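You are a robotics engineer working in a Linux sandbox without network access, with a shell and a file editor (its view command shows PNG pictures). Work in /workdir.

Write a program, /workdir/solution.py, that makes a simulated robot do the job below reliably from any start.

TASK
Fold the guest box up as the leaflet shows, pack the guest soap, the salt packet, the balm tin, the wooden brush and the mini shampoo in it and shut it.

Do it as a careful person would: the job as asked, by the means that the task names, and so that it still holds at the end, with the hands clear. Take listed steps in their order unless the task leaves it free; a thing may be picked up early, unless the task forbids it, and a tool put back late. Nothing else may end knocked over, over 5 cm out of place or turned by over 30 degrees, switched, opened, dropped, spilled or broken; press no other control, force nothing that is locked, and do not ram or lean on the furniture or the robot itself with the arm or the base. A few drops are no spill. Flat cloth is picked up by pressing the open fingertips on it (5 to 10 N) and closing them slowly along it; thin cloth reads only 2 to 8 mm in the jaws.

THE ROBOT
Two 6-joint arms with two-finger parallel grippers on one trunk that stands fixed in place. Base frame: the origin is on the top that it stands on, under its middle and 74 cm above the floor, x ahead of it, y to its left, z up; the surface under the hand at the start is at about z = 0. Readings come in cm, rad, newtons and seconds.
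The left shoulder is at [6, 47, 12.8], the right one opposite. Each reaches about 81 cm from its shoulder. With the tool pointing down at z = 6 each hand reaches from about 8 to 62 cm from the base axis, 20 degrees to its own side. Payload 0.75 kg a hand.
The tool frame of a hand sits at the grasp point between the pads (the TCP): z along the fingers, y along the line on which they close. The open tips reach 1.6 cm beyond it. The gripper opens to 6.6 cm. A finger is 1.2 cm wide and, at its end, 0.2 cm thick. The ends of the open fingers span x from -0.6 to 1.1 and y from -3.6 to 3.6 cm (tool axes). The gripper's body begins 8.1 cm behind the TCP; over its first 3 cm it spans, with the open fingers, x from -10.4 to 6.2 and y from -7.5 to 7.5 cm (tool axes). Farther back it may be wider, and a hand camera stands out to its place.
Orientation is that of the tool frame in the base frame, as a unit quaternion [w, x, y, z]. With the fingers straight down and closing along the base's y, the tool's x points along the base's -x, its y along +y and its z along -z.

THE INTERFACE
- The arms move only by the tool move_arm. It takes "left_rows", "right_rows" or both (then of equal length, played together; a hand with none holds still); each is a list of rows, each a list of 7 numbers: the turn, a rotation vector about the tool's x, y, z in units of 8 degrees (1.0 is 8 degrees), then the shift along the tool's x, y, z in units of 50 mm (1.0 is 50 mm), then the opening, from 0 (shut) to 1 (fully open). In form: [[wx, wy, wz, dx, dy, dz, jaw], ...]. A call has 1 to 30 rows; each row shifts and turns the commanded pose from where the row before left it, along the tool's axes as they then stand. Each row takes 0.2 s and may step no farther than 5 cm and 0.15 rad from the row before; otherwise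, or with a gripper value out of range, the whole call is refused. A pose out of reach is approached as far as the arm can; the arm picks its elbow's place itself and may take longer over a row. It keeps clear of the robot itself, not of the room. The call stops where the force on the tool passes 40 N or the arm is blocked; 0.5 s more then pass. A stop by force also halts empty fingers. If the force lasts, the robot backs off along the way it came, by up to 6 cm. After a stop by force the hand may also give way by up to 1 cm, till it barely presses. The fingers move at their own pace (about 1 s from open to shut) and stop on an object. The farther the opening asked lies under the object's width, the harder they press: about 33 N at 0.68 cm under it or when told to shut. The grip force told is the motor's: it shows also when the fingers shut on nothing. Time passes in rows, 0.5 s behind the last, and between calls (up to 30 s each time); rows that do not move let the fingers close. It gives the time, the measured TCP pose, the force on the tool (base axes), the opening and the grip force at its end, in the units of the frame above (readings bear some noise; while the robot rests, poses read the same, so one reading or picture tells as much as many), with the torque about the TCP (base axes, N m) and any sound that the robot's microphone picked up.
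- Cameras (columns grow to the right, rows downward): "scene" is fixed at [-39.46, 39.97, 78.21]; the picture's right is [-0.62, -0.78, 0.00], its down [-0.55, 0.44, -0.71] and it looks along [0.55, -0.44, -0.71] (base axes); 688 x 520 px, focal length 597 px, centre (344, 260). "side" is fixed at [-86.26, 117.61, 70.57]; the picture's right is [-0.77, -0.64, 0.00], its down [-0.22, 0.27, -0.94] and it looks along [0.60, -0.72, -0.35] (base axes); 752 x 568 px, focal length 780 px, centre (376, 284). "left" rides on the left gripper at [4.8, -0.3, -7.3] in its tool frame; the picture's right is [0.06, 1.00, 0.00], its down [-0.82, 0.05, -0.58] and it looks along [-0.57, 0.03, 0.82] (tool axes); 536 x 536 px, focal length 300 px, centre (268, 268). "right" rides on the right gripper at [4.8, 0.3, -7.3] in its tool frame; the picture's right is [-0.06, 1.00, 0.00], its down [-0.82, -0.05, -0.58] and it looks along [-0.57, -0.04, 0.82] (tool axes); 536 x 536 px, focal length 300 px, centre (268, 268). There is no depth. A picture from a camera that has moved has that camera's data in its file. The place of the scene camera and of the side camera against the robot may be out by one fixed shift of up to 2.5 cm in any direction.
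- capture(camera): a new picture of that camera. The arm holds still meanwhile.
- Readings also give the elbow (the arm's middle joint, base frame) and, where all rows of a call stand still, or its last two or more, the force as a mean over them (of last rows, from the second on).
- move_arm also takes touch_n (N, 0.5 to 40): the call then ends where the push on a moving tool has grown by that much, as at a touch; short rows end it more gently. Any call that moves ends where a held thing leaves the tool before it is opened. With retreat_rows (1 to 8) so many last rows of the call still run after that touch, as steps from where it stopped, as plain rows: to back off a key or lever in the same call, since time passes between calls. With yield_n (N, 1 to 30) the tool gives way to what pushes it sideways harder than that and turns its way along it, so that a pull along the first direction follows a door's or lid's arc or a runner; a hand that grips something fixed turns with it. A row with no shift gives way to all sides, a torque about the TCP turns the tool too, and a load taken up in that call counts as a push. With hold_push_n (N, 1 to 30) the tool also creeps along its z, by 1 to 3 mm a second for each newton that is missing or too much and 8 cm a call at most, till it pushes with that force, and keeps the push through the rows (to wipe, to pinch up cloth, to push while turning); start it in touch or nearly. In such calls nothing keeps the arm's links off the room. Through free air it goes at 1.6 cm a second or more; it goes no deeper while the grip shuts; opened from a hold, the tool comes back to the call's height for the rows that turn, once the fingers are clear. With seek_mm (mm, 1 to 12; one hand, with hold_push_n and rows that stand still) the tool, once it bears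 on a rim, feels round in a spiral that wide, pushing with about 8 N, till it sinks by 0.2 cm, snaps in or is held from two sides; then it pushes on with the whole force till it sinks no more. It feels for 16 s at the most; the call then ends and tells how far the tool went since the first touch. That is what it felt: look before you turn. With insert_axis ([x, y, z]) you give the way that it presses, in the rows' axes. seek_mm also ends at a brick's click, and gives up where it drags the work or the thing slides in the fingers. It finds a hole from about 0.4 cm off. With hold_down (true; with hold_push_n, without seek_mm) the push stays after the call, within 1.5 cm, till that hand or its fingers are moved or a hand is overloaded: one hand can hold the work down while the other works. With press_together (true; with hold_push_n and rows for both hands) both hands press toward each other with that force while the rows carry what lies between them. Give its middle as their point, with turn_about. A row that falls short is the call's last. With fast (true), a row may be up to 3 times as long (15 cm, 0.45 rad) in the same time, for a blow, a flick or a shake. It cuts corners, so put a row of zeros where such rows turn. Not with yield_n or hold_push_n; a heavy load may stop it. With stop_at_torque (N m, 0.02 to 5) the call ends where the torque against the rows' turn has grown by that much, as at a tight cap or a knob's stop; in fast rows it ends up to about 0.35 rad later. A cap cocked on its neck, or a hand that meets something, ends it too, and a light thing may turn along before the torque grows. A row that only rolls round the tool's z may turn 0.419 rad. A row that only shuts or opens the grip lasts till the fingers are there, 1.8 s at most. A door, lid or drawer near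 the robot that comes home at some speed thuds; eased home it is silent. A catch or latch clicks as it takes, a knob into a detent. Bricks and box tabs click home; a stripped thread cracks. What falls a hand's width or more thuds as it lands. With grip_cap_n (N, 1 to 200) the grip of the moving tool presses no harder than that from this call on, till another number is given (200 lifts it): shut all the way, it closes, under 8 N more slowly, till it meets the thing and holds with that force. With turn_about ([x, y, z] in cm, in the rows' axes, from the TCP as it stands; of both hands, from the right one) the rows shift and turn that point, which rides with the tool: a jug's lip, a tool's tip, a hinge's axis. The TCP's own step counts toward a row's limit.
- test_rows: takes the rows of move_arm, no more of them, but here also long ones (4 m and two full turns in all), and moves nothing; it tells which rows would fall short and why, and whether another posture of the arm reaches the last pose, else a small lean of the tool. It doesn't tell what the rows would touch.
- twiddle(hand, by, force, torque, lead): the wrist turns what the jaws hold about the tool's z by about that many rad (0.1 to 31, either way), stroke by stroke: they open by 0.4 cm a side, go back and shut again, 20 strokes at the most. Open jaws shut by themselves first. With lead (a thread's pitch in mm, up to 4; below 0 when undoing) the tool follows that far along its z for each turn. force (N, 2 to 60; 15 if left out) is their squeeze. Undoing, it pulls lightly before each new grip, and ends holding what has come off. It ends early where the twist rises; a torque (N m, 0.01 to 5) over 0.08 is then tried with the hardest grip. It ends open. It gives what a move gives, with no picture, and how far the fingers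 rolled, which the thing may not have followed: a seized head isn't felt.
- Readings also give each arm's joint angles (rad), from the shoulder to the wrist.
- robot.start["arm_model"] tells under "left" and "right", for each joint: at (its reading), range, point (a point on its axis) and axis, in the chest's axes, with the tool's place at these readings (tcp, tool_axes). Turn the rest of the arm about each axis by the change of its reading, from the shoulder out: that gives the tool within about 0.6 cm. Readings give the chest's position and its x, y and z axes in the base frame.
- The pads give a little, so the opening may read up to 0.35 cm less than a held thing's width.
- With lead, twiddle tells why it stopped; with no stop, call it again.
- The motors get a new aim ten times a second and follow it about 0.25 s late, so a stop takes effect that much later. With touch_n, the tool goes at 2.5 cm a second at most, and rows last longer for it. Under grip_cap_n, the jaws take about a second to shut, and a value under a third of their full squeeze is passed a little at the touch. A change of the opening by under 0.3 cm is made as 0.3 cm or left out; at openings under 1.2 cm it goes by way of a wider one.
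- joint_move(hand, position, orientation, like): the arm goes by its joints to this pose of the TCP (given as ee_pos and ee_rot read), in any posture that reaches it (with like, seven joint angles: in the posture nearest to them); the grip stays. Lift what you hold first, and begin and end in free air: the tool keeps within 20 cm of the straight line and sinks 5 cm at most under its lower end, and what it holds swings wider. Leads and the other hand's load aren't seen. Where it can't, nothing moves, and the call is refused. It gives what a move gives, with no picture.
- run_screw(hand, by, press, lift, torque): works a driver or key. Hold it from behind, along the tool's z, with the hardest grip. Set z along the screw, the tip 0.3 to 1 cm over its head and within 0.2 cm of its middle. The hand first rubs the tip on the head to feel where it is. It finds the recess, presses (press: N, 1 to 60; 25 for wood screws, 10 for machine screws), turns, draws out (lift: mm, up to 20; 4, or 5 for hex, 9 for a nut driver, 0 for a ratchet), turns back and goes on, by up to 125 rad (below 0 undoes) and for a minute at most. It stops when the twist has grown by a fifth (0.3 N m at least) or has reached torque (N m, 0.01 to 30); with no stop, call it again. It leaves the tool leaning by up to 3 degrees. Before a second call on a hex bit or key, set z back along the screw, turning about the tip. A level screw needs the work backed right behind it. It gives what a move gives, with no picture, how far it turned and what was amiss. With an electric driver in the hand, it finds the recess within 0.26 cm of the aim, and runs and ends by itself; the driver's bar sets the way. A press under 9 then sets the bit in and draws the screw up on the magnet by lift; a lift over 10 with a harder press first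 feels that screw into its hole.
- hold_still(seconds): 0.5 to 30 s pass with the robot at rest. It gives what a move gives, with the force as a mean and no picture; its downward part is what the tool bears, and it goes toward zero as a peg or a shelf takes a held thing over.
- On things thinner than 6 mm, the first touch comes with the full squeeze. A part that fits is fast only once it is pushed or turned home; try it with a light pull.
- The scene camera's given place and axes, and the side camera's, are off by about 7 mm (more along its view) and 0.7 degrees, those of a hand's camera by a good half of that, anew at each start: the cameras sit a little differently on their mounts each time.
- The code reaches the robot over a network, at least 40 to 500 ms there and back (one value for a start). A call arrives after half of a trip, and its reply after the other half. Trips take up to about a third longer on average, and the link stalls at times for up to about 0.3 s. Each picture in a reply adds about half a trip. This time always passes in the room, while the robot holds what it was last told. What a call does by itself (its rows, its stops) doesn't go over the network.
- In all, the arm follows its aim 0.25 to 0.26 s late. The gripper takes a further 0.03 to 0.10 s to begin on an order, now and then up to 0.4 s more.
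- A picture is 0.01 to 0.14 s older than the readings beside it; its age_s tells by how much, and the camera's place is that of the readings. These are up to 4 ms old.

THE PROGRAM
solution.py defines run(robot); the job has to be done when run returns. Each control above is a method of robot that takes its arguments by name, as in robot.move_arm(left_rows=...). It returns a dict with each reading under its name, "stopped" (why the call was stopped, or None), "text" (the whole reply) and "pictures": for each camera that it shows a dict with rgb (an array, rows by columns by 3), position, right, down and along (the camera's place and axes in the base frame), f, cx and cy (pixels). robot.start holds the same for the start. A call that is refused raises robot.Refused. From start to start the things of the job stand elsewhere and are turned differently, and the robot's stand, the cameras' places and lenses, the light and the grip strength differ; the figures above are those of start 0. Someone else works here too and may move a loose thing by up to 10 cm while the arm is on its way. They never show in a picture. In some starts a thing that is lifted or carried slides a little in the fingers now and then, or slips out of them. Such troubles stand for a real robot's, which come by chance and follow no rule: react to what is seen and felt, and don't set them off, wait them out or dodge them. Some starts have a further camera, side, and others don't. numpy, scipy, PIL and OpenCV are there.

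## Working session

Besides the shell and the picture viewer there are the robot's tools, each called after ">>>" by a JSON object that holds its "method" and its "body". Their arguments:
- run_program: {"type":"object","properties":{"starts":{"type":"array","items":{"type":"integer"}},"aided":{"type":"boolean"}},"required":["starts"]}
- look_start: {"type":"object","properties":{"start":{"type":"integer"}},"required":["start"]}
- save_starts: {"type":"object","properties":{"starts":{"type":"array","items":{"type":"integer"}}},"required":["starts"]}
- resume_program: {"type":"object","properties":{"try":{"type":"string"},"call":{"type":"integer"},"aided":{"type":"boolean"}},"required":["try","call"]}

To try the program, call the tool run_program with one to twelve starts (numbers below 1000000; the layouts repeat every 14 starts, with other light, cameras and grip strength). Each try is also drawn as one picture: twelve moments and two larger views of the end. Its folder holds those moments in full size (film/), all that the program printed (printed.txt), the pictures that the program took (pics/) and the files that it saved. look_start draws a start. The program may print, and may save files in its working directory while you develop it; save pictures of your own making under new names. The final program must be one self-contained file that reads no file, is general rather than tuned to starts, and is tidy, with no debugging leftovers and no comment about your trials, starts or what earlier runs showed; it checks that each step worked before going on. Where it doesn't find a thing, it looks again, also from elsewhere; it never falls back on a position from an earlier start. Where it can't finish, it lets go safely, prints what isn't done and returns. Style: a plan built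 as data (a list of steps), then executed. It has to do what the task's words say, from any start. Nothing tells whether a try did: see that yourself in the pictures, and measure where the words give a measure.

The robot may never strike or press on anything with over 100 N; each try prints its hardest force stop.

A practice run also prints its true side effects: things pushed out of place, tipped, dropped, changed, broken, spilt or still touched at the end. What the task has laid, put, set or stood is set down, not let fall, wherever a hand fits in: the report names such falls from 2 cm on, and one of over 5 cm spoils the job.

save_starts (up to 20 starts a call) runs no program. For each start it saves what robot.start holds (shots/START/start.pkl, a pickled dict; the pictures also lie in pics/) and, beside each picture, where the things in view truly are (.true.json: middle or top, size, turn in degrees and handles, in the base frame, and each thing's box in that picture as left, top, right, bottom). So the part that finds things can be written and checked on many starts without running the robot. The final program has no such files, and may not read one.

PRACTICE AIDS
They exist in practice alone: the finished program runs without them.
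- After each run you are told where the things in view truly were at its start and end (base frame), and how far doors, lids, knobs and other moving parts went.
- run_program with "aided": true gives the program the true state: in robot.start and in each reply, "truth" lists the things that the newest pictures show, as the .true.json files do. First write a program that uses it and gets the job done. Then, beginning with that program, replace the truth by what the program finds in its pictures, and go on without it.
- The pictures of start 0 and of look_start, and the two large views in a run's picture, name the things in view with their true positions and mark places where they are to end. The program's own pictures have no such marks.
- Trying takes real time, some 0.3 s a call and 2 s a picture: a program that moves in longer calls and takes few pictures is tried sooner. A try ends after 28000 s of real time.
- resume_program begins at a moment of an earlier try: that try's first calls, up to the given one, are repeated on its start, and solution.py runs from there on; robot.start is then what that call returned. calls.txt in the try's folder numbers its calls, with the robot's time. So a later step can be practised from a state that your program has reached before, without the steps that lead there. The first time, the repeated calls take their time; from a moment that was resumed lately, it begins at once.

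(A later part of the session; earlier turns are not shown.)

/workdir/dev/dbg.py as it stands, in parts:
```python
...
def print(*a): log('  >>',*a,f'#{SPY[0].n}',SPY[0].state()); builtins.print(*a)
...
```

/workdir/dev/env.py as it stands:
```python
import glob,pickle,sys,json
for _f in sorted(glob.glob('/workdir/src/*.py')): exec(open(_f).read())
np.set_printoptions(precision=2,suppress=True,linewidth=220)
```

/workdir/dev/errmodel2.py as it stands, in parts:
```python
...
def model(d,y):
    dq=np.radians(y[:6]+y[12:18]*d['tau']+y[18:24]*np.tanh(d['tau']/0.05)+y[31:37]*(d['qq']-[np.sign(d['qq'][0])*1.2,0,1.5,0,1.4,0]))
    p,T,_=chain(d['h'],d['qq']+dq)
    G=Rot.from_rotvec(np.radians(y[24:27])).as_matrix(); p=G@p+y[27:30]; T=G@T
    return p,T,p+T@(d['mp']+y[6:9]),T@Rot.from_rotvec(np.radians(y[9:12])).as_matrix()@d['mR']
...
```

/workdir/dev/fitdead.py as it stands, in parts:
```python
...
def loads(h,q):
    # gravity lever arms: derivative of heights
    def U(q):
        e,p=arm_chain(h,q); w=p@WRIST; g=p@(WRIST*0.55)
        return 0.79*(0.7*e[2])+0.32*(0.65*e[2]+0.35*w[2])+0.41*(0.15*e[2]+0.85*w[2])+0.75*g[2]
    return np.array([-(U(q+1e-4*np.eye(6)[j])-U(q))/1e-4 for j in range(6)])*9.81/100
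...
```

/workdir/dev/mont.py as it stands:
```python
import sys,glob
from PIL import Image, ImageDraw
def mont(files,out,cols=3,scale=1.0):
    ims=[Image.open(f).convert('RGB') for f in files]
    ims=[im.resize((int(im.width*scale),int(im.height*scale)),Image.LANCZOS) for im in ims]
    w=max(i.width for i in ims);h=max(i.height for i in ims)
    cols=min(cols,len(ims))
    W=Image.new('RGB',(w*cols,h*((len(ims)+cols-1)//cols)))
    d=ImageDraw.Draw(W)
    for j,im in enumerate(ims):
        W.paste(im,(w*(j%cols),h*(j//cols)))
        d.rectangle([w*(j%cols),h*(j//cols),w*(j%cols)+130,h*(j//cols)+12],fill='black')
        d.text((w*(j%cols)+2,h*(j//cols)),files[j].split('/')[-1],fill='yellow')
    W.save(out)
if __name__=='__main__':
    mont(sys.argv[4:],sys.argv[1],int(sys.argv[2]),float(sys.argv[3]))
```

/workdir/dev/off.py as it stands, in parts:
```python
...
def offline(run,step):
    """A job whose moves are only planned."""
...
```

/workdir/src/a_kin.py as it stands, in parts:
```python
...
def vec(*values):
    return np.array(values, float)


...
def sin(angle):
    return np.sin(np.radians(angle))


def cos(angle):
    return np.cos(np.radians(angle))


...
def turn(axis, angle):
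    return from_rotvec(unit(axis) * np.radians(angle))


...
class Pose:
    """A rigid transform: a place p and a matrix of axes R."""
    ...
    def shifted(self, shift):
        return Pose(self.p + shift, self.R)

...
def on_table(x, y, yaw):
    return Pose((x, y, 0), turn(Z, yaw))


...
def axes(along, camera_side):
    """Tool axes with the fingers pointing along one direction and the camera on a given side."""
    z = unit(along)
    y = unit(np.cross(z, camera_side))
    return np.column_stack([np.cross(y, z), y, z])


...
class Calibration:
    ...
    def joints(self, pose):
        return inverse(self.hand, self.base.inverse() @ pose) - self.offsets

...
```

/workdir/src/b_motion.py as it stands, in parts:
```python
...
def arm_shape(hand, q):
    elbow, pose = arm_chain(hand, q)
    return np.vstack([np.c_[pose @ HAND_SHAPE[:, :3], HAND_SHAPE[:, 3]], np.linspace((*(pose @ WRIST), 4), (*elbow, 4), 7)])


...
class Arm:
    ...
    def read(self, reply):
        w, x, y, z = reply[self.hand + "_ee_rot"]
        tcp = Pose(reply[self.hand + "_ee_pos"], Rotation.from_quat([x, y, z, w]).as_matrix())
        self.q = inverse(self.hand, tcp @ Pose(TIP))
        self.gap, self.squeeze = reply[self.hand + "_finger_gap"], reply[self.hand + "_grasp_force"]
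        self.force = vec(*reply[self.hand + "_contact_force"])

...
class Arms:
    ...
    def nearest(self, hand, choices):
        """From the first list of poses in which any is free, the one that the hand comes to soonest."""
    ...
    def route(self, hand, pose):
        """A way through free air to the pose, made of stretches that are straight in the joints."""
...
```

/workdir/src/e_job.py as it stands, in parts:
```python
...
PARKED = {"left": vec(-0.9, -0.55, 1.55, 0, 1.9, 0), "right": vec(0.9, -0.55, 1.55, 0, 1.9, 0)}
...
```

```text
truly, at the start (base frame, cm): guest box middle [6.9, -17.6, 0.2], turned -6.0 degrees; guest soap middle [36.8, -44.6, 1.1], turned 117.0 degrees; guest box inside top [6.9, -17.5, 0.3], turned -6.0 degrees; salt packet middle [38.5, 27.4, 1.1], turned -124.0 degrees; balm tin middle [25.6, -33.0, 1.0], turned 54.0 degrees; wooden brush middle [4.0, 30.7, 1.1], turned 99.0 degrees; mini shampoo middle [23.2, 28.4, 1.1], turned -113.0 degrees; guest box leaflet middle [38.9, -0.6, 13.3], turned -77.0 degrees; guest box right lid wing middle [20.5, 4.6, 0.2], turned to 0.0 degrees (shut 90.0, open 0.0); guest box right back ear middle [20.3, -7.2, 0.2], turned to 0.0 degrees (shut 90.0, open 0.0); guest box right side middle [19.2, -18.9, 0.2], turned to 0.0 degrees (shut 90.0, open 0.0); guest box right front ear middle [18.0, -30.6, 0.2], turned to -0.0 degrees (shut 90.0, open 0.0); guest box lid middle [9.2, 5.4, 0.2], turned to 0.0 degrees (shut 90.0, open 0.0); guest box lid flap middle [10.3, 16.2, 0.2], turned to 0.0 degrees (shut 90.0, open 0.0); guest box back wall middle [8.1, -5.9, 0.2], turned to -0.0 degrees (shut 90.0, open 0.0); guest box front wall middle [5.7, -29.4, 0.2], turned to -0.0 degrees (shut 90.0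, open 0.0)
truly, at the end (base frame, cm): guest box middle [25.2, -16.4, 0.2], turned 93.0 degrees; guest soap middle [27.8, -20.1, 1.4], turned -89.0 degrees; guest box inside top [25.0, -16.4, 0.3], turned 93.0 degrees; salt packet middle [28.6, -12.3, 1.4], turned -86.0 degrees; balm tin middle [21.5, -22.2, 1.3], turned 133.0 degrees; wooden brush middle [19.7, -15.7, 1.4], turned -103.0 degrees; mini shampoo middle [23.7, -14.8, 1.4], turned -94.0 degrees; guest box lid flap middle [26.5, -16.3, 17.6], turned to 90.3 degrees (shut 90.0, open 0.0); guest box lid middle [19.6, -16.6, 12.1], turned to 55.9 degrees (shut 90.0, open 0.0); guest box left lid wing middle [21.8, -25.8, 11.1], turned to 86.9 degrees (shut 90.0, open 0.0); guest box right lid wing middle [21.0, -7.2, 11.1], turned to 86.3 degrees (shut 90.0, open 0.0); guest box wall top middle [34.1, -16.0, 5.5], turned to 80.2 degrees (shut 90.0, open 0.0); guest box inner wall middle [33.7, -16.0, 3.0], turned to 99.0 degrees (shut 90.0, open 0.0); guest box left side middle [25.6, -26.0, 2.8], turned to 90.0 degrees (shut 90.0, open 0.0); guest box back wall middle [15.2, -16.8, 2.7], turned to 71.2 degrees (shut 90.0, open 0.0); guest box front wall middle [34.4, -16.0, 2.8], turned to 89.6 degrees (shut 90.0, open 0.0)
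truly, parts that move: guest box right lid wing turns from 90 (shut) to 0 (open) degrees: 0 at the start, 0 to 152.8 on the way, 86.3 at the end; guest box right back ear turns from 90 (shut) to 0 (open) degrees: 0 at the start, -25.2 to 155.5 on the way, 91.2 at the end; guest box right side turns from 90 (shut) to 0 (open) degrees: 0 at the start, 0 to 147 on the way, 89.8 at the end; guest box right front ear turns from 90 (shut) to 0 (open) degrees: -0 at the start, -24.9 to 151.3 on the way, 89.6 at the end; guest box lid turns from 90 (shut) to 0 (open) degrees: 0 at the start, -3.6 to 82.5 on the way, 55.9 at the end; guest box lid flap turns from 90 (shut) to 0 (open) degrees: 0 at the start, -0.1 to 134.3 on the way, 90.3 at the end; guest box back wall turns from 90 (shut) to 0 (open) degrees: -0 at the start, -2.4 to 90.5 on the way, 71.2 at the end; guest box front wall turns from 90 (shut) to 0 (open) degrees: -0 at the start, -0 to 91.1 on the way, 89.6 at the end
roll the front wall over the ears and lock it: the right arm was stopped
shut the lid: INJECTED at 156
shut the lid: the right arm was stopped
shut the lid: the right arm was stopped
shut the lid: the right arm was stopped
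shut the lid: the right arm was stopped
Not done: shut the lid; press the front wall home and draw back

start 43: the program ran to its end; ended at 1154 s after 408 calls; force stops 0; side effects: none; picture: runs/114_start43/film.png
truly, at the start (base frame, cm): guest box middle [18.8, -30.7, 0.2], turned 170.0 degrees; guest soap middle [33.1, -52.6, 1.1], turned 125.0 degrees; guest box inside top [18.8, -30.9, 0.3], turned 170.0 degrees; salt packet middle [14.8, 25.1, 1.1], turned 39.0 degrees; balm tin middle [47.2, -42.8, 1.0], turned 15.0 degrees; wooden brush middle [24.3, 2.1, 1.1], turned -104.0 degrees; mini shampoo middle [20.7, 12.3, 1.1], turned -44.0 degrees; pocket tissue pack middle [54.0, 37.0, 5.3], turned -98.0 degrees; guest box left back ear middle [28.9, -44.4, 0.2], turned to 0.0 degrees (shut 90.0, open 0.0); guest box left lid wing middle [25.9, -55.8, 0.2], turned to 0.0 degrees (shut 90.0, open 0.0); guest box left side middle [30.9, -32.8, 0.2], turned to 0.0 degrees (shut 90.0, open 0.0); bath salts jar middle [55.0, -54.0, 5.5], turned -90.0 degrees; guest box back wall middle [16.8, -42.3, 0.2], turned to -0.0 degrees (shut 90.0, open 0.0); guest box lid middle [14.8, -53.5, 0.2], turned to 0.0 degrees (shut 90.0, open 0.0); bubble bath bottle middle [56.0, -64.0, 11.5], turned -104.0 degrees; guest box lid flap middle [13.0, -64.2, 0.2], turned to 0.0 degrees (shut 90.0, open 0.0)
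truly, at the end (base frame, cm): guest box middle [14.7, -18.4, 0.2], turned 89.0 degrees; guest soap middle [17.8, -22.1, 1.4], turned -90.0 degrees; guest box inside top [14.6, -18.4, 0.3], turned 89.0 degrees; salt packet middle [18.6, -14.5, 1.4], turned 91.0 degrees; balm tin middle [11.6, -24.0, 1.3], turned -42.0 degrees; wooden brush middle [8.8, -17.5, 1.4], turned -87.0 degrees; mini shampoo middle [13.3, -16.5, 1.4], turned -89.0 degrees; guest box left lid wing middle [14.3, -27.4, 3.6], turned to 95.4 degrees (shut 90.0, open 0.0); guest box lid middle [14.0, -18.4, 5.7], turned to 91.1 degrees (shut 90.0, open 0.0); guest box wall top middle [23.6, -18.5, 5.5], turned to 86.3 degrees (shut 90.0, open 0.0); guest box left side middle [14.6, -28.0, 2.8], turned to 89.4 degrees (shut 90.0, open 0.0); guest box left front ear middle [23.5, -25.2, 2.8], turned to 89.6 degrees (shut 90.0, open 0.0); guest box lid flap middle [22.8, -18.5, 3.7], turned to 88.5 degrees (shut 90.0, open 0.0); guest box inner wall middle [23.2, -18.5, 2.9], turned to 92.9 degrees (shut 90.0, open 0.0); guest box left back ear middle [5.8, -25.0, 2.8], turned to 89.4 degrees (shut 90.0, open 0.0); guest box front wall middle [23.9, -18.5, 2.8], turned to 89.5 degrees (shut 90.0, open 0.0)
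truly, parts that move: guest box left back ear turns from 90 (shut) to 0 (open) degrees: 0 at the start, -28.2 to 154 on the way, 89.4 at the end; guest box left lid wing turns from 90 (shut) to 0 (open) degrees: 0 at the start, 0 to 162.5 on the way, 95.4 at the end; guest box left side turns from 90 (shut) to 0 (open) degrees: 0 at the start, 0 to 148.4 on the way, 89.4 at the end; guest box back wall turns from 90 (shut) to 0 (open) degrees: -0 at the start, -1.9 to 90.5 on the way, 90 at the end; guest box lid turns from 90 (shut) to 0 (open) degrees: 0 at the start, -3.1 to 91.7 on the way, 91.1 at the end; guest box lid flap turns from 90 (shut) to 0 (open) degrees: 0 at the start, -0.1 to 129.7 on the way, 88.5 at the end; guest box left front ear turns from 90 (shut) to 0 (open) degrees: -0 at the start, -27.9 to 150.7 on the way, 89.6 at the end; guest box right side turns from 90 (shut) to 0 (open) degrees: 0 at the start, 0 to 148.3 on the way, 89.4 at the end

start 46: the program ran to its end; ended at 1370 s after 507 calls; force stops 5, the hardest at 52 N; side effects: guest box lid is still touched; guest box flap is still touched; picture: runs/114_start46/film.png
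truly, at the start (base frame, cm): guest box middle [8.0, -21.7, 0.2], turned 10.0 degrees; guest soap middle [28.4, -49.2, 1.1], turned 11.0 degrees; guest box inside top [7.9, -21.5, 0.3], turned 10.0 degrees; salt packet middle [53.1, 20.9, 1.1], turned -86.0 degrees; balm tin middle [41.5, -51.1, 1.0], turned -32.0 degrees; wooden brush middle [12.7, 21.6, 1.1], turned 126.0 degrees; mini shampoo middle [32.8, 18.1, 1.1], turned 170.0 degrees; guest box right front ear middle [22.2, -31.0, 0.2], turned to -0.0 degrees (shut 90.0, open 0.0); pocket tissue pack middle [54.0, 37.0, 5.3], turned -98.0 degrees; guest box inner wall middle [11.2, -39.2, 0.2], turned to -0.0 degrees (shut 90.0, open 0.0); guest box wall top middle [10.6, -36.3, 0.2], turned to -0.0 degrees (shut 90.0, open 0.0); guest box front wall middle [10.1, -33.3, 0.2], turned to -0.0 degrees (shut 90.0, open 0.0); guest box right side middle [20.1, -19.5, 0.2], turned to 0.0 degrees (shut 90.0, open 0.0); guest box leaflet middle [40.3, -11.9, 13.3], turned -87.0 degrees; bath salts jar middle [55.0, -54.0, 5.5], turned -90.0 degrees; guest box right back ear middle [17.9, -7.9, 0.2], turned to 0.0 degrees (shut 90.0, open 0.0)
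truly, at the end (base frame, cm): guest box middle [24.1, -16.5, 0.2], turned 90.0 degrees; guest soap middle [27.5, -20.6, 1.4], turned 91.0 degrees; guest box inside top [24.0, -16.5, 0.3], turned 90.0 degrees; salt packet middle [27.8, -12.7, 1.4], turned -89.0 degrees; balm tin middle [20.8, -22.4, 1.3], turned 118.0 degrees; wooden brush middle [18.5, -15.7, 1.4], turned 82.0 degrees; mini shampoo middle [22.3, -13.1, 1.4], turned 90.0 degrees; guest box lid flap middle [27.0, -16.5, 16.4], turned to 93.2 degrees (shut 90.0, open 0.0); guest box lid middle [19.6, -16.5, 11.7], turned to 56.4 degrees (shut 90.0, open 0.0); guest box left lid wing middle [21.5, -25.6, 10.5], turned to 92.5 degrees (shut 90.0, open 0.0); guest box right lid wing middle [21.3, -7.2, 10.5], turned to 87.3 degrees (shut 90.0, open 0.0); guest box wall top middle [33.0, -16.4, 5.5], turned to 83.3 degrees (shut 90.0, open 0.0); guest box inner wall middle [32.6, -16.4, 2.9], turned to 95.8 degrees (shut 90.0, open 0.0); guest box front wall middle [33.3, -16.4, 2.8], turned to 89.5 degrees (shut 90.0, open 0.0); guest box left side middle [24.2, -26.1, 2.8], turned to 91.4 degrees (shut 90.0, open 0.0); guest box left front ear middle [33.0, -23.1, 2.7], turned to 89.6 degrees (shut 90.0, open 0.0)
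truly, parts that move: guest box right front ear turns from 90 (shut) to 0 (open) degrees: -0 at the start, -32.4 to 150.6 on the way, 89.6 at the end; guest box inner wall turns from 90 (shut) to 0 (open) degrees: -0 at the start, -0 to 109.6 on the way, 95.8 at the end; guest box wall top turns from 90 (shut) to 0 (open) degrees: -0 at the start, -0.1 to 89.4 on the way, 83.3 at the end; guest box front wall turns from 90 (shut) to 0 (open) degrees: -0 at the start, -0 to 90.8 on the way, 89.5 at the end; guest box right side turns from 90 (shut) to 0 (open) degrees: 0 at the start, 0 to 149.6 on the way, 90.1 at the end; guest box right back ear turns from 90 (shut) to 0 (open) degrees: 0 at the start, -32.8 to 152.4 on the way, 89.7 at the end; guest box left front ear turns from 90 (shut) to 0 (open) degrees: -0 at the start, -23.4 to 150.8 on the way, 89.6 at the end; guest box left side turns from 90 (shut) to 0 (open) degrees: 0 at the start, 0 to 146.4 on the way, 91.4 at the end
roll the front wall over the ears and lock it: the right arm was stopped
shut the lid: INJECTED at 156
shut the lid: the right arm was stopped
shut the lid: the right arm was stopped
shut the lid: the right arm was stopped
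shut the lid: the right arm was stopped
Not done: shut the lid; press the front wall home and draw back

start 50: the program ran to its end; ended at 1117 s after 407 calls; force stops 0; side effects: none; picture: runs/114_start50/film.png
truly, at the start (base frame, cm): guest box middle [11.7, -19.9, 0.2], turned 18.0 degrees; guest soap middle [25.7, -52.0, 1.1], turned 41.0 degrees; guest box inside top [11.6, -19.8, 0.3], turned 18.0 degrees; salt packet middle [42.1, 23.6, 1.1], turned -76.0 degrees; balm tin middle [38.0, -42.8, 1.0], turned 179.0 degrees; wooden brush middle [33.6, 18.9, 1.1], turned 145.0 degrees; mini shampoo middle [8.3, 25.2, 1.1], turned -71.0 degrees; guest box right back ear middle [19.7, -4.9, 0.2], turned to 0.0 degrees (shut 90.0, open 0.0); guest box leaflet middle [48.9, -8.4, 13.3], turned -86.0 degrees; guest box right lid wing middle [15.1, 5.9, 0.2], turned to 0.0 degrees (shut 90.0, open 0.0); guest box right side middle [23.4, -16.1, 0.2], turned to 0.0 degrees (shut 90.0, open 0.0); guest box right front ear middle [27.0, -27.3, 0.2], turned to -0.0 degrees (shut 90.0, open 0.0); guest box back wall middle [8.0, -8.7, 0.2], turned to -0.0 degrees (shut 90.0, open 0.0); guest box lid middle [4.5, 2.1, 0.2], turned to 0.0 degrees (shut 90.0, open 0.0); guest box inner wall middle [17.2, -36.8, 0.2], turned to -0.0 degrees (shut 90.0, open 0.0); guest box wall top middle [16.3, -34.0, 0.2], turned to -0.0 degrees (shut 90.0, open 0.0)
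truly, at the end (base frame, cm): guest box middle [15.4, -18.2, 0.2], turned 89.0 degrees; guest soap middle [18.4, -22.2, 1.4], turned 90.0 degrees; guest box inside top [15.2, -18.2, 0.3], turned 89.0 degrees; salt packet middle [19.2, -14.5, 1.4], turned -85.0 degrees; balm tin middle [12.0, -24.1, 1.3], turned -117.0 degrees; wooden brush middle [9.2, -17.5, 1.4], turned 89.0 degrees; mini shampoo middle [13.9, -16.3, 1.4], turned -89.0 degrees; guest box left lid wing middle [14.9, -27.3, 3.4], turned to 92.8 degrees (shut 90.0, open 0.0); guest box lid middle [14.7, -18.2, 5.4], turned to 92.4 degrees (shut 90.0, open 0.0); guest box left side middle [15.3, -27.9, 2.8], turned to 89.4 degrees (shut 90.0, open 0.0); guest box wall top middle [24.2, -18.3, 5.5], turned to 89.0 degrees (shut 90.0, open 0.0); guest box left front ear middle [24.2, -25.0, 2.8], turned to 89.6 degrees (shut 90.0, open 0.0); guest box lid flap middle [23.4, -18.3, 3.2], turned to 87.3 degrees (shut 90.0, open 0.0); guest box left back ear middle [6.5, -24.9, 2.8], turned to 89.5 degrees (shut 90.0, open 0.0); guest box inner wall middle [23.9, -18.3, 2.9], turned to 90.3 degrees (shut 90.0, open 0.0); guest box front wall middle [24.6, -18.3, 2.8], turned to 89.5 degrees (shut 90.0, open 0.0)
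truly, parts that move: guest box right back ear turns from 90 (shut) to 0 (open) degrees: 0 at the start, -32.9 to 152.1 on the way, 89.5 at the end; guest box right lid wing turns from 90 (shut) to 0 (open) degrees: 0 at the start, 0 to 163.1 on the way, 94.4 at the end; guest box right side turns from 90 (shut) to 0 (open) degrees: 0 at the start, 0 to 149.6 on the way, 89.4 at the end; guest box right front ear turns from 90 (shut) to 0 (open) degrees: -0 at the start, -32.5 to 151.1 on the way, 89.6 at the end; guest box back wall turns from 90 (shut) to 0 (open) degrees: -0 at the start, -2.3 to 90.5 on the way, 87.6 at the end; guest box lid turns from 90 (shut) to 0 (open) degrees: 0 at the start, -3.4 to 92.8 on the way, 92.4 at the end; guest box inner wall turns from 90 (shut) to 0 (open) degrees: -0 at the start, -0 to 111.4 on the way, 90.3 at the end; guest box wall top turns from 90 (shut) to 0 (open) degrees: -0 at the start, -0 to 89 on the way, 89 at the end

start 52: the program ran to its end; ended at 1352 s after 452 calls; force stops 0; side effects: none; picture: runs/114_start52/film.png
truly, at the start (base frame, cm): guest box middle [5.6, -17.5, 0.2], turned -6.0 degrees; guest soap middle [30.8, -55.2, 1.1], turned -41.0 degrees; guest box inside top [5.6, -17.3, 0.3], turned -6.0 degrees; salt packet middle [25.9, 19.2, 1.1], turned -172.0 degrees; balm tin middle [31.1, -41.9, 1.0], turned -118.0 degrees; wooden brush middle [12.1, 26.1, 1.1], turned 29.0 degrees; mini shampoo middle [32.6, 28.1, 1.1], turned 141.0 degrees; guest box leaflet middle [39.3, -14.6, 13.3], turned -81.0 degrees; guest box right lid wing middle [19.3, 4.7, 0.2], turned to 0.0 degrees (shut 90.0, open 0.0); guest box right back ear middle [19.1, -7.1, 0.2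], turned to 0.0 degrees (shut 90.0, open 0.0); guest box lid middle [8.0, 5.5, 0.2], turned to 0.0 degrees (shut 90.0, open 0.0); guest box right side middle [17.8, -18.8, 0.2], turned to 0.0 degrees (shut 90.0, open 0.0); guest box back wall middle [6.8, -5.7, 0.2], turned to -0.0 degrees (shut 90.0, open 0.0); guest box lid flap middle [9.1, 16.3, 0.2], turned to 0.0 degrees (shut 90.0, open 0.0); bath salts jar middle [55.0, -54.0, 5.5], turned -90.0 degrees; guest box right front ear middle [16.6, -30.5, 0.2], turned to -0.0 degrees (shut 90.0, open 0.0)
truly, at the end (base frame, cm): guest box middle [15.3, -18.8, 0.2], turned 89.0 degrees; guest soap middle [18.4, -22.4, 1.4], turned 89.0 degrees; guest box inside top [15.2, -18.8, 0.3], turned 89.0 degrees; salt packet middle [19.2, -14.6, 1.4], turned 89.0 degrees; balm tin middle [12.0, -24.2, 1.3], turned -113.0 degrees; wooden brush middle [9.4, -17.5, 1.4], turned 91.0 degrees; mini shampoo middle [14.0, -15.2, 1.4], turned 90.0 degrees; guest box left lid wing middle [14.8, -27.8, 3.3], turned to 95.3 degrees (shut 90.0, open 0.0); guest box lid middle [14.6, -18.8, 5.4], turned to 92.9 degrees (shut 90.0, open 0.0); guest box left side middle [15.2, -28.5, 2.8], turned to 89.4 degrees (shut 90.0, open 0.0); guest box wall top middle [24.2, -18.9, 5.5], turned to 89.5 degrees (shut 90.0, open 0.0); guest box left front ear middle [24.1, -25.7, 2.8], turned to 89.6 degrees (shut 90.0, open 0.0); guest box left back ear middle [6.4, -25.4, 2.8], turned to 89.5 degrees (shut 90.0, open 0.0); guest box lid flap middle [23.3, -18.9, 3.1], turned to 86.9 degrees (shut 90.0, open 0.0); guest box inner wall middle [23.8, -18.9, 2.9], turned to 89.8 degrees (shut 90.0, open 0.0); guest box front wall middle [24.5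, -18.9, 2.8], turned to 89.5 degrees (shut 90.0, open 0.0)
truly, parts that move: guest box right lid wing turns from 90 (shut) to 0 (open) degrees: 0 at the start, 0 to 153.3 on the way, 88 at the end; guest box right back ear turns from 90 (shut) to 0 (open) degrees: 0 at the start, -32.2 to 150.9 on the way, 89.5 at the end; guest box lid turns from 90 (shut) to 0 (open) degrees: 0 at the start, -3.2 to 93 on the way, 92.9 at the end; guest box right side turns from 90 (shut) to 0 (open) degrees: 0 at the start, 0 to 149.4 on the way, 89.4 at the end; guest box back wall turns from 90 (shut) to 0 (open) degrees: -0 at the start, -3.9 to 90.5 on the way, 87.7 at the end; guest box lid flap turns from 90 (shut) to 0 (open) degrees: 0 at the start, -0.1 to 136 on the way, 86.9 at the end; guest box right front ear turns from 90 (shut) to 0 (open) degrees: -0 at the start, -31.7 to 150.6 on the way, 89.6 at the end; guest box inner wall turns from 90 (shut) to 0 (open) degrees: -0 at the start, -0.7 to 110.1 on the way, 89.8 at the end
shut the lid: INJECTED at 156

start 53: the program ran to its end; ended at 1081 s after 408 calls; force stops 4, the hardest at 42 N; side effects: none; picture: runs/114_start53/film.png
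truly, at the start (base frame, cm): guest box middle [5.6, -18.9, 0.2], turned -25.0 degrees; guest soap middle [42.2, -35.2, 1.1], turned -104.0 degrees; guest box inside top [5.7, -18.7, 0.3], turned -25.0 degrees; salt packet middle [14.6, 26.1, 1.1], turned -5.0 degrees; balm tin middle [27.4, -44.6, 1.0], turned 50.0 degrees; wooden brush middle [1.8, 30.5, 1.1], turned -98.0 degrees; mini shampoo middle [39.2, 26.7, 1.1], turned 140.0 degrees; guest box leaflet middle [47.9, -3.1, 13.3], turned -92.0 degrees; guest box right lid wing middle [25.9, -2.5, 0.2], turned to 0.0 degrees (shut 90.0, open 0.0); guest box lid middle [15.5, 2.0, 0.2], turned to 0.0 degrees (shut 90.0, open 0.0); guest box lid flap middle [20.2, 11.8, 0.2], turned to 0.0 degrees (shut 90.0, open 0.0); guest box right back ear middle [21.8, -13.5, 0.2], turned to 0.0 degrees (shut 90.0, open 0.0); guest box back wall middle [10.7, -8.2, 0.2], turned to -0.0 degrees (shut 90.0, open 0.0); bath salts jar middle [55.0, -54.0, 5.5], turned -90.0 degrees; guest box left lid wing middle [5.5, 7.2, 0.2], turned to 0.0 degrees (shut 90.0, open 0.0); guest box right side middle [16.8, -24.1, 0.2], turned to 0.0 degrees (shut 90.0, open 0.0)
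truly, at the end (base frame, cm): guest box middle [13.9, -15.9, 0.2], turned 14.0 degrees; guest soap middle [42.2, -35.2, 1.1], turned -104.0 degrees; guest box inside top [13.9, -15.7, 0.3], turned 14.0 degrees; salt packet middle [14.6, 26.1, 1.1], turned -5.0 degrees; balm tin middle [27.4, -44.6, 1.0], turned 50.0 degrees; wooden brush middle [1.8, 30.5, 1.1], turned -98.0 degrees; mini shampoo middle [39.2, 26.7, 1.1], turned 140.0 degrees; guest box right back ear middle [18.5, -5.6, 3.0], turned to 89.4 degrees (shut 90.0, open 0.0); guest box inner wall middle [16.3, -26.0, 6.1], turned to 72.5 degrees (shut 90.0, open 0.0); guest box left back ear middle [5.2, -8.8, 2.9], turned to 89.1 degrees (shut 90.0, open 0.0); guest box back wall middle [11.1, -4.4, 0.2], turned to 0.1 degrees (shut 90.0, open 0.0); guest box wall top middle [16.9, -28.1, 4.5], turned to 29.6 degrees (shut 90.0, open 0.0); guest box front wall middle [16.5, -26.4, 2.2], turned to 49.7 degrees (shut 90.0, open 0.0); guest box right side middle [23.5, -13.5, 2.8], turned to 85.5 degrees (shut 90.0, open 0.0); guest box left side middle [4.4, -18.2, 2.8], turned to 88.0 degrees (shut 90.0, open 0.0); guest box right front ear middle [22.7, -22.9, 3.0], turned to 88.5 degrees (shut 90.0, open 0.0)
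truly, parts that move: guest box right lid wing turns from 90 (shut) to 0 (open) degrees: 0 at the start, 0 to 0.6 on the way, 0.4 at the end; guest box lid turns from 90 (shut) to 0 (open) degrees: 0 at the start, -0.3 to 0 on the way, -0.1 at the end; guest box lid flap turns from 90 (shut) to 0 (open) degrees: 0 at the start, 0 to 1.3 on the way, 0 at the end; guest box right back ear turns from 90 (shut) to 0 (open) degrees: 0 at the start, -19.7 to 152.5 on the way, 89.4 at the end; guest box back wall turns from 90 (shut) to 0 (open) degrees: -0 at the start, -2.3 to 0.6 on the way, 0.1 at the end; guest box left lid wing turns from 90 (shut) to 0 (open) degrees: 0 at the start, 0 to 0.2 on the way, 0.1 at the end; guest box right side turns from 90 (shut) to 0 (open) degrees: 0 at the start, 0 to 144.9 on the way, 85.5 at the end; guest box right front ear turns from 90 (shut) to 0 (open) degrees: -0 at the start, -19.5 to 150.3 on the way, 88.5 at the end
stand both side walls up: the right arm was stopped
stand both side walls up: the right arm was stopped
roll the front wall over the ears and lock it: the right arm was stopped
roll the front wall over the ears and lock it: the right arm was stopped
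roll the front wall over the ears and lock it: the front wall does not stay up
roll the front wall over the ears and lock it: the front wall does not stay up
roll the front wall over the ears and lock it: the front wall does not stay up
Not done: roll the front wall over the ears and lock it; fold the lid's right wing; fold the lid's left wing and its flap; tow the box to where both hands reach in; pack the guest soap; pack the salt packet; pack the balm tin; pack the wooden brush; pack the mini shampoo; tow the box to where the lid can swing; shut the lid; press the front wall home and draw back
```

```bash
cd /workdir; dev/lg 12 '>>|!!|Error|^3[78]|END|nudge|REFUSED' | grep -v "heard: click" | sed 's/(the readings.*//; s/; the commanded.*//; s/the force on the tool passed its limit//' | cut -c1-150
```

```text
runs/114_start30/
  >> roll the front wall over the ears and lock it: the right hand missed the card #218 | 14.6 -16.2 15.4 
  >> pack the wooden brush: the left hand meets nothing #401 | 13.3 -14.9 88.9 
  >> pack the wooden brush: the wooden brush does not stay in its place #464 | 13.3 -14.9 88.9 
  >> pack the wooden brush: the wooden brush does not stay in its place #527 | 13.3 -14.9 88.9 
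37 #609 press_lid d 0.17 0.07 0.16 IW-4 L-4 | 15.6 -18.4 89.1 BW=88 L=93 LF=86
38 #621 press_fron d 0.05 0.17 0.03 L-4 | 15.7 -18.3 89.2 IW=88 WT=91
END 1601
runs/114_start33/
  >> roll the front wall over the ears and lock it: the right hand missed the card #221 | 13.6 -17.0 14.9 
  >> roll the front wall over the ears and lock it: the right hand missed the card #266 | 13.6 -16.9 14.8 
  >> roll the front wall over the ears and lock it: the right hand missed the card #311 | 13.6 -16.9 14.8 
  >> shut the lid: INJECTED at 156 #535 | 14.1 -18.8 88.0 IW=94 L=65 WT=85
37 #574 press_lid d 0.04 0.17 -0.15 IW-5 | 15.7 -18.7 87.4 BW=88 L=94 LF=86
38 #586 press_fron d -0.03 0.19 -0.03  | 15.7 -18.7 87.3 IW=89 WT=90
END 1624
runs/114_start35/
   !! #99 ['stopped in row 9 (right hand):  at 40 N 
  >> stand both side walls up: the right arm was stopped #99 | 2.5 -20.8 4.1 
  >> fold the ears in: the right hand missed the card #216 | 3.8 -20.2 4.7 RFE=88
37 #485 press_lid d -0.02 0.09 -0.77 IW-4 | 15.5 -19.0 89.8 L=93 LF=87
38 #497 press_fron d -0.09 0.11 -0.94  | 15.5 -18.9 90.0 IW=90 WT=89
END 1290
runs/114_start37/
  >> shut the lid: INJECTED at 156 #395 | 14.3 -18.6 89.0 IW=95 L=63 LF=84 WT=84
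37 #434 press_lid d -0.02 0.04 -0.22 IW-6 L-4 | 15.0 -18.7 89.0 BW=88 L=93 LF=87
38 #446 press_fron d -0.08 0.11 -0.18 L-4 | 15.1 -18.6 89.0 IW=90 WT=90
END 1323
runs/114_start40/
   !! #210 ['stopped in row 18 (right hand): the held thing left the tool
    nudge #333 true 47.1 24.5 -16
   !! #372 ['heard: thud', 'stopped in row 8 (left hand): the held thing left the tool
37 #448 press_lid d -0.04 0.14 -0.16 IW-6 | 16.4 -18.3 89.8 BW=88 L=91 LF=88
38 #461 press_fron d -0.18 0.22 -0.32  | 16.5 -18.2 90.0 IW=91 WT=88
END 1318
runs/114_start41/
   !! #75 ['stopped in row 8 (right hand):  at 40 N 
  >> stand both side walls up: the right arm was stopped #75 | 3.8 -20.5 4.1 
37 #429 press_lid d -0.08 0.07 -0.28 IW-4 | 15.6 -18.6 88.9 BW=88 L=91 LF=89
38 #439 press_fron d -0.15 0.09 -0.15 IW-4 | 15.6 -18.5 88.8 
END 1214
runs/114_start42/
   !! #200 ['stopped in row 4 (right hand):  at 46 N 
  >> roll the front wall over the ears and lock it: the right arm was stopped #200 | 14.8 -16.2 13.6 
   !! #228 ['stopped in row 18 (right hand): the held thing left the tool
  >> shut the lid: INJECTED at 156 #420 | 14.7 -18.6 89.0 L=64 RW=88 WT=83
   !! #452 ['stopped in row 3 (right hand):  at 42 N 
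  >> shut the lid: the right arm was stopped #452 | 15.7 -18.6 89.0 
   !! #472 ['stopped in row 9 (right hand):  at 49 N 
  >> shut the lid: the right arm was stopped #472 | 18.5 -17.9 89.5 
   !! #492 ['stopped in row 9 (right hand):  at 43 N 
  >> shut the lid: the right arm was stopped #492 | 22.1 -17.2 91.0 
   !! #512 ['stopped in row 9 (right hand):  at 46 N 
  >> shut the lid: the right arm was stopped #512 | 25.2 -16.4 92.0 
  >> Not done: shut the lid; press the front wall home and draw back #512 | 25.2 -16.4 92.0 
END 1493
runs/114_start43/
37 #396 press_lid d -0.04 -0.03 0.16 IW-5 | 14.7 -18.4 89.2 BW=90 L=92 LF=88
38 #407 press_fron d -0.08 -0.02 0.33 IW-3 | 14.7 -18.4 89.0 IW=93 WT=86
END 1154
runs/114_start46/
   !! #190 ['stopped in row 4 (right hand):  at 42 N 
  >> roll the front wall over the ears and lock it: the right arm was stopped #190 | 15.2 -16.8 17.5 
   !! #341 ['stopped in row 4 (right hand): the held thing left the tool
  >> shut the lid: INJECTED at 156 #412 | 14.8 -18.7 89.0 L=65
   !! #444 ['stopped in row 3 (right hand):  at 48 N 
  >> shut the lid: the right arm was stopped #444 | 16.0 -18.5 90.0 
   !! #464 ['stopped in row 8 (right hand):  at 52 N 
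  >> shut the lid: the right arm was stopped #464 | 19.8 -17.5 89.0 
   !! #481 ['stopped in row 5 (right hand):  at 44 N 
  >> shut the lid: the right arm was stopped #481 | 20.4 -17.4 88.8 
   !! #501 ['stopped in row 9 (right hand):  at 45 N 
  >> shut the lid: the right arm was stopped #501 | 24.1 -16.5 90.0 
  >> Not done: shut the lid; press the front wall home and draw back #501 | 24.1 -16.5 90.0 
END 1370
runs/114_start50/
37 #394 press_lid d 0.04 0.08 -0.28 IW-6 | 15.4 -18.3 89.5 BW=88 L=93 LF=87
38 #406 press_fron d -0.03 0.15 -0.30  | 15.4 -18.2 89.5 IW=90 WT=89
END 1117
runs/114_start52/
  >> shut the lid: INJECTED at 156 #400 | 14.6 -18.8 88.0 L=66 LF=88
37 #439 press_lid d 0.05 0.14 0.01 IW-5 L-4 | 15.3 -18.9 89.1 BW=88 L=93 LF=87
38 #451 press_fron d -0.01 0.18 0.12 L-4 | 15.3 -18.8 89.0 IW=90 WT=90
END 1352
runs/114_start53/
   !! #89 ['stopped in row 9 (right hand):  at 40 N 
  >> stand both side walls up: the right arm was stopped #89 | 1.5 -20.5 3.2 
   !! #114 ['stopped in row 9 (right hand):  at 40 N 
  >> stand both side walls up: the right arm was stopped #114 | 2.7 -19.8 5.2 
   !! #245 ['stopped in row 5 (right hand):  at 42 N 
  >> roll the front wall over the ears and lock it: the right arm was stopped #245 | 13.8 -16.4 14.0 
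   !! #275 ['stopped in row 11 (right hand):  at 40 N 
  >> roll the front wall over the ears and lock it: the right arm was stopped #275 | 13.9 -16.8 13.2 
  >> roll the front wall over the ears and lock it: the front wall does not stay up #317 | 13.9 -16.3 13.8 
   !! #341 ['stopped in row 18 (right hand): the held thing left the tool
  >> roll the front wall over the ears and lock it: the front wall does not stay up #359 | 13.9 -16.0 13.5 FW=49
   !! #383 ['stopped in row 18 (right hand): the held thing left the tool
  >> roll the front wall over the ears and lock it: the front wall does not stay up #402 | 13.9 -15.9 13.7 FW=50
  >> Not done: roll the front wall over the ears and lock it; fold the lid's right wing; fold the lid's left wing and its flap; tow the box to where b
END 1080
```

```bash
cd /workdir && f(){ sed 's/(the readings.*//; s/; the commanded.*//; s/the force on the tool passed its limit//; s/roll the front wall over the ears and lock it/FRONT/; s/ err 0.0 0.0 0.0//' | grep -vE 'hold_base|tow_by' | cut -c1-125; }; sed -n '/^5 /,$p' runs/114_start53/log.txt | f | head -44; ls runs/114_start53/c3[01]*
```

```text
    prise #81 d -0.04 -0.14 0.39 RS-5 | 2.5 -20.5 4.0 RS=8
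   !! #89 ['stopped in row 9 (right hand):  at 40 N 
  #89 r at 14.7 -20.0 1.7 F 1 2 8 gap 6.36 0 | 1.5 -20.5 3.2 RS=13
  >> stand both side walls up: the right arm was stopped #89 | 1.5 -20.5 3.2 
   recovered #100 d -0.04 -0.16 0.50 RS-5 | 1.6 -20.5 3.1 
   !! #114 ['stopped in row 9 (right hand):  at 40 N 
  #114 r at 15.6 -19.0 1.6 F -1 -0 -0 gap 5.36 0 | 2.7 -19.8 5.2 RS=17
  >> stand both side walls up: the right arm was stopped #114 | 2.7 -19.8 5.2 
   recovered #125 d -0.04 -0.03 0.35 RS-6 | 2.6 -19.8 5.0 
    prise #143 d -0.09 -0.13 0.22 RS-14 | 2.5 -20.4 4.9 RS=34
    prise #155 d -0.05 -0.09 0.27  | 1.7 -20.3 5.2 RS=49
6 #155 start_fold right wall d -0.05 -0.09 0.27  | 1.7 -20.3 5.2 
7 #163 square_up right wall d 0.09 -0.25 0.12 RBE+6 RFE+6 | 0.1 -20.4 4.4 RBE=-6 RFE=-6 RS=85
8 #171 square_up left wall d 0.11 -0.23 0.15 LBE+11 LFE+11 RBE+6 RFE+6 | 1.5 -20.0 5.8 LBE=-11 LFE=-11 LS=88
9 #177 hold_flap d 0.10 -0.32 0.18 LBE+11 LFE+11 RBE+6 | 1.5 -19.9 5.8 
10 #185 square_up right back ear d -0.03 -0.11 0.62 RFE+6 | 1.6 -19.9 6.0 RBE=90
11 #194 square_up left back ear d 0.06 -0.15 -0.12 LFE+11 | 1.7 -19.9 6.4 LBE=90
12 #202 square_up left front ear d 0.12 -0.11 0.19  | 1.3 -20.0 5.5 LFE=88
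13 #210 square_up right front ear d -0.07 -0.04 0.31 LFE+3 | 1.8 -19.9 6.1 RFE=88
14 #213 let_go d -0.05 -0.02 0.15 LFE+3 | 1.8 -19.9 6.3 
17 #242 raise_fron d -0.11 -0.03 0.15  | 13.8 -16.4 14.0 IW=5 WT=7
   !! #245 ['stopped in row 5 (right hand):  at 42 N 
  #245 r at 17.8 -23.5 4.8 F 2 0 2 gap 3.38 5 | 13.8 -16.4 14.0 FW=91 IW=47 LFE=96 LS=89 RFE=100 WT=56
  >> FRONT: the right arm was stopped #245 | 13.8 -16.4 14.0 
   recovered #257 d 0.02 -0.04 0.49 FW+4 IW+6 | 13.6 -15.5 14.1 FW=50 IW=23 LFE=88 RFE=88 WT=39
   !! #275 ['stopped in row 11 (right hand):  at 40 N 
  #275 r at 17.6 -24.0 2.1 F -0 2 0 gap 4.18 30 | 13.9 -16.8 13.2 FW=81 IW=118 RFE=96 RS=92 WT=6
  >> FRONT: the right arm was stopped #275 | 13.9 -16.8 13.2 
   recovered #287 d 0.03 -0.11 -0.36 IW-23 LFE+3 | 13.8 -16.5 13.8 FW=50 IW=64 RFE=88 RS=85 WT=21
18 #303 roll_over d -0.03 -0.21 -0.06 IW-30 | 13.8 -16.4 13.5 FW=52 IW=71 WT=30
  >> FRONT: the front wall does not stay up #317 | 13.9 -16.3 13.8 
   recovered #329 d 0.01 -0.10 -0.04 IW-24 LFE+3 | 13.9 -16.3 13.5 FW=48
   !! #341 ['stopped in row 18 (right hand): the held thing left the tool
18 #346 roll_over d -0.03 -0.27 -0.17 FW-3 IW-26 | 13.9 -16.1 13.6 FW=52 IW=72
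  >> FRONT: the front wall does not stay up #359 | 13.9 -16.0 13.5 FW=49
   recovered #371 d 0.03 -0.08 0.07 FW+3 IW-24 LFE+3 | 13.9 -16.0 13.4 
   !! #383 ['stopped in row 18 (right hand): the held thing left the tool
18 #388 roll_over d 0.00 -0.21 -0.12 IW-25 | 13.9 -15.9 13.6 FW=52
  >> FRONT: the front wall does not stay up #402 | 13.9 -15.9 13.7 FW=50
  >> Not done: FRONT; fold the lid's right wing; fold the lid's left wing and its flap; tow the box to where both hands reach
END 1080
runs/114_start53/c316_right.png
runs/114_start53/c317_scene.png
```

```bash
cd /workdir && cat > tmp/t.py <<'E'
import pickle,glob,numpy as np
for r in sorted(glob.glob('/workdir/runs/11[14]_*')):
    S=pickle.load(open(r+'/states.pkl','rb')); M=pickle.load(open(r+'/meta.pkl','rb'))
    def st(k,names):
        if k not in S: return ''
        d=pickle.loads(S[k]); A=d['job']['box'][2]
        return ' '.join(f"{d['T']['guest box '+t]['now']:.1f}/{A[n]:.1f}" for n,t in names)
    print(r[-2:],st(9,[('right wall','right side'),('left wall','left side')]),'|',st(18,[('right wall','right side'),('left wall','left side')]).replace('/',' ').split()[::2],'| wings',st(28,[('right wing','right lid wing'),('left wing','left lid wing'),('flap','lid flap')]))
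E
python3 tmp/t.py; sed -n '/^31 /,/^32 /p' runs/114_start30/log.txt | grep -v test | cut -c1-80 | awk 'NR<16||NR>46'; sed -n '/^28 /,/^30 /p' runs/114_start40/log.txt | grep -v test | cut -c1-100
```

```text
28 87.2/88.2 87.4/86.7 | ['87.6', '87.3'] | wings 92.1/89.9 93.1/91.5 78.3/78.6
32 88.2/88.8 87.0/86.0 | ['88.2', '87.2'] | wings 96.5/95.2 93.9/92.6 78.9/77.7
34 88.0/88.4 87.1/86.5 | ['87.9', '87.3'] | wings 93.5/92.8 96.3/95.5 74.8/75.0
36 88.0/88.7 87.3/87.1 | ['87.6', '87.3'] | wings 90.7/88.0 90.4/91.1 78.7/78.7
38 85.9/87.9 86.8/85.8 | ['86.7', '87.0'] | wings 92.6/91.0 91.9/90.8 79.4/78.2
39 87.7/88.5 86.8/86.1 | ['88.4', '87.0'] | wings 93.4/91.9 94.5/91.9 79.5/78.8
30 88.1/88.2 86.6/86.2 | ['87.9', '86.8'] | wings 93.2/91.1 92.8/90.4 78.8/78.9
33 87.9/89.2 88.3/87.4 | ['88.1', '88.3'] | wings 91.3/89.6 93.3/91.7 79.6/77.1
35 87.4/89.4 88.0/86.9 | ['88.4', '88.2'] | wings 94.0/93.2 92.4/90.2 75.9/75.8
37 85.6/86.7 87.1/86.8 | ['86.5', '87.4'] | wings 93.8/92.6 92.6/90.9 79.2/78.8
40 85.4/86.9 87.8/86.6 | ['85.8', '88.1'] | wings 91.1/88.7 94.1/91.4 79.3/79.0
41 85.8/87.1 88.8/88.1 | ['86.7', '89.2'] | wings 92.9/90.7 92.7/90.9 78.6/78.7
42 85.4/86.6 86.8/86.4 | ['85.7', '87.1'] | wings 89.8/88.6 90.1/90.2 78.8/79.0
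43 86.5/87.6 87.3/86.0 | ['87.2', '87.6'] | wings 92.8/91.6 95.6/94.9 75.8/75.2
46 87.9/88.4 86.4/85.7 | ['88.3', '86.6'] | wings 91.1/90.1 94.1/91.9 78.1/78.3
50 88.0/89.1 87.3/86.5 | ['88.5', '87.5'] | wings 94.4/93.7 92.8/90.5 79.5/78.0
52 87.8/89.2 88.5/87.3 | ['88.8', '88.7'] | wings 89.0/89.3 95.7/93.7 79.8/78.3
53 84.6/85.8 87.5/86.5 | ['85.4', '87.8'] | wings 
31 #381 pack balm tin d 0.04 0.13 0.94  | 13.3 -14.9 88.8 
    locate #383 left 8.0 33.3 23.7 true 0.6 -0.3 -0
  >> pack the wooden brush: the left hand meets nothing #401 | 13.3 -14.9 88.9 
   recovered #412 d 0.11 0.10 0.19  | 13.3 -14.9 88.8 
    locate #416 left 3.8 29.3 20.6 true 0.4 -0.2 -1
     hover -2.6 -2.5 89.4 0.3
    carry #422 z -0.42 0.00 -0.91 n1 true 44.0 10.2 -69
    locate #424 left 3.8 29.4 20.3 true 0.5 -0.2 -1
     hover -2.9 2.6 93.7 0.34
    carry #429 z -0.42 0.00 -0.91 n1 true 44.0 10.2 -69
    locate #431 left 3.8 29.4 21.4 true 0.5 -0.2 -2
     hover -0.7 4.2 -20.7 0.31
    carry #436 z -0.42 0.00 -0.91 n1 true 44.0 10.2 -69
    locate #438 left 3.8 29.3 20.7 true 0.5 -0.2 -1
     hover -2.7 2.7 90.9 0.29
     hover -0.3 3.6 1.6 0.3
    carry #527 z -0.42 0.00 -0.91 n1 true 44.0 10.2 -69
  >> pack the wooden brush: the wooden brush does not stay in its place #527 | 1
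   recovered #538 d 0.17 0.07 0.31  | 13.3 -14.9 88.8 
    locate #542 left 3.8 29.4 20.6 true 0.5 -0.2 -1
     hover -0.1 -0.0 -2.2 0.45
    carry #556 z -0.25 0.17 -0.95 n1 true 1.1 5.3 -0
    locate #559 right 7.7 -13.7 88.0 true -0.1 -0.1 0
32 #559 pack wooden brush d 0.11 0.05 0.61  | 13.3 -14.9 88.5 
28 #293 tow_by_fro d -0.07 0.09 0.12 IW-4 | 12.9 -15.4 89.7 IW=94 WT=85
    locate #305 right 16.6 -58.8 53.2 true 0.0 -0.0 0
     hover -0.5 0.0 0.4 0.91
    carry #320 z -0.42 0.17 -0.89 n1 true -3.8 -3.4 0
    locate #322 right 15.5 -18.9 90.2 true -0.1 -0.2 0
29 #322 pack guest soap d 0.00 0.29 -0.43 IW-4 | 13.1 -15.4 90.3 
    locate #325 left 51.3 23.2 164.5 true 0.0 -0.1 -0
    nudge #333 true 47.1 24.5 -16
    locate #335 left 47.0 24.4 164.3 true -0.1 -0.1 -0
     hover 0.3 0.1 -0.2 0.91
    carry #345 z -0.42 0.00 -0.91 n1 true 3.9 -3.9 -1
    locate #348 right 16.0 -11.2 89.8 true -0.1 -0.2 -1
30 #348 pack salt packet d -0.02 0.39 0.02 IW-4 | 13.2 -15.4 89.8 
```

```bash
cd /workdir; python3 - <<'E'
import pickle
M=pickle.load(open('/workdir/runs/114_start40/meta.pkl','rb'))
for n in M:
    t=M[n]['T'].get('pocket tissue pack')
    if t and n>290: print(n,M[n]['name'],t['centre'],t['tilt'],end='; ')
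E
echo; sed -n '/^31 /,/^33 /p' runs/114_start40/log.txt | grep -v test | cut -c1-100; grep -B3 -A6 '#341' runs/114_start46/log.txt | cut -c1-100; ls runs/114_start30/c42*; ls runs/114_start40/c3[2-4]*
```

```text
297 right [49.0, 37.0, 5.3] 0; 299 right [49.0, 37.0, 5.3] 0; 301 left [49.0, 37.0, 5.3] 0; 303 right [49.0, 37.0, 5.3] 0; 305 right [49.0, 37.0, 5.3] 0; 313 right [49.0, 37.0, 5.3] 0; 325 left [49.0, 37.0, 5.3] 0; 335 left [42.3, 37.9, 1.3] 90; 339 left [42.3, 37.9, 1.3] 90; 369 left [42.3, 37.9, 1.3] 90; 405 left [42.3, 37.9, 1.3] 90; 
31 #362 pack balm tin d -0.05 0.39 0.00 IW-4 | 13.2 -15.4 89.8 
    locate #364 left 7.0 22.2 -1.6 true 0.1 0.1 1
     hover 0.0 -0.1 -0.5 0.79
   !! #372 ['heard: thud', 'stopped in row 8 (left hand): the held thing left the tool; the commande
    carry #375 z -0.26 0.00 -0.97 n4 true 31.7 6.0 -83
    locate #385 left 6.0 16.4 7.5 true 0.2 0.0 -0
     hover -0.0 -0.0 -1.9 0.46
    carry #395 z -0.26 0.00 -0.97 n1 true 1.2 5.8 -1
    locate #398 right 6.6 -14.1 88.3 true 0.1 -0.0 1
32 #398 pack wooden brush d -0.05 0.39 0.00 IW-4 | 13.2 -15.4 89.8 
    locate #400 left 18.7 26.9 -0.9 true 0.8 0.1 0
     hover -0.3 -0.1 0.6 0.91
    carry #411 z -0.26 0.00 -0.97 n1 true 2.0 1.3 0
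    locate #414 right 11.0 -12.4 90.8 true -0.8 -0.0 -0
33 #414 pack mini shampoo d -0.07 0.39 0.12 IW-4 | 13.2 -15.4 89.7 
30 #333 pack salt packet d -0.17 0.20 0.99 IW-3 | 13.0 -15.0 89.1 
    locate #335 right 41.4 -50.6 0.1 true 0.1 -0.0 -32
     hover 0.2 0.1 131.9 0.9
   !! #341 ['stopped in row 4 (right hand): the held thing left the tool; the commanded pose is now 
    carry #344 z 0.00 0.00 -1.00 n4 true -36.9 -27.0 56
    locate #352 right 39.8 -51.5 0.0 true 0.1 -0.1 -34
     hover 0.1 0.2 48.0 0.89
    carry #363 z 0.00 0.00 -1.00 n1 true -5.6 3.0 27
    locate #365 right 9.5 -20.7 -0.1 true 0.1 0.3 -63
31 #365 pack balm tin d -0.17 0.20 1.03 IW-3 | 13.0 -15.0 89.1 
runs/114_start30/c422_left.png
runs/114_start30/c424_left.png
runs/114_start30/c429_left.png
runs/114_start40/c322_right.png
runs/114_start40/c325_left.png
runs/114_start40/c335_left.png
runs/114_start40/c339_left.png
runs/114_start40/c348_right.png
```

```bash
cd /workdir && python3 dev/mont.py tmp/m.png 3 0.6 runs/114_start30/c422_left.png runs/114_start30/c424_left.png runs/114_start40/c335_left.png; cat > tmp/t.py <<'E'
exec(open('/workdir/dev/off.py').read())
SHOW=0
job=offline('114_start40',30); h='left'; A=job.arms[h]
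M=pickle.load(open('/workdir/runs/114_start40/meta.pkl','rb')); A.q=A.wanted=A.sent=M[325]['q']; R=job.arms['right']; R.q=R.wanted=PARKED['right']
lying=on_table(51.3,23.2,164.5)
ways = [turn(Z, yaw) @ X for yaw in range(0, 360, 20)]
top = job.arms.nearest(h, ([Pose(lying.p + 2.3 * Z, axes(-Z * cos(tilt) + way * sin(tilt), way)) for way in ways] for tilt in (0, 20, -20, 35, -35)))
print(top.R[:,0])
def dd(p): return min(np.hypot(max(0,np.hypot(x-49,y-37)-3.2),max(0,z-10.6))-rr for x,y,z,rr in arm_shape(h,A.model.joints(p)))
print([round(dd(p),1) for p in job.arms.route(h,top.shifted(7*Z))][-5:],[round(dd(top.shifted(vec(-4.5,1.7,0)*s)),1) for s in (0,.5,1)])
E
python3 tmp/t.py | sed 's/np.float64//g'
```

```text
[ 0.63 -0.53  0.57]
[(6.5), (5.0)] [(0.2), (-1.1), (-1.3)]
```

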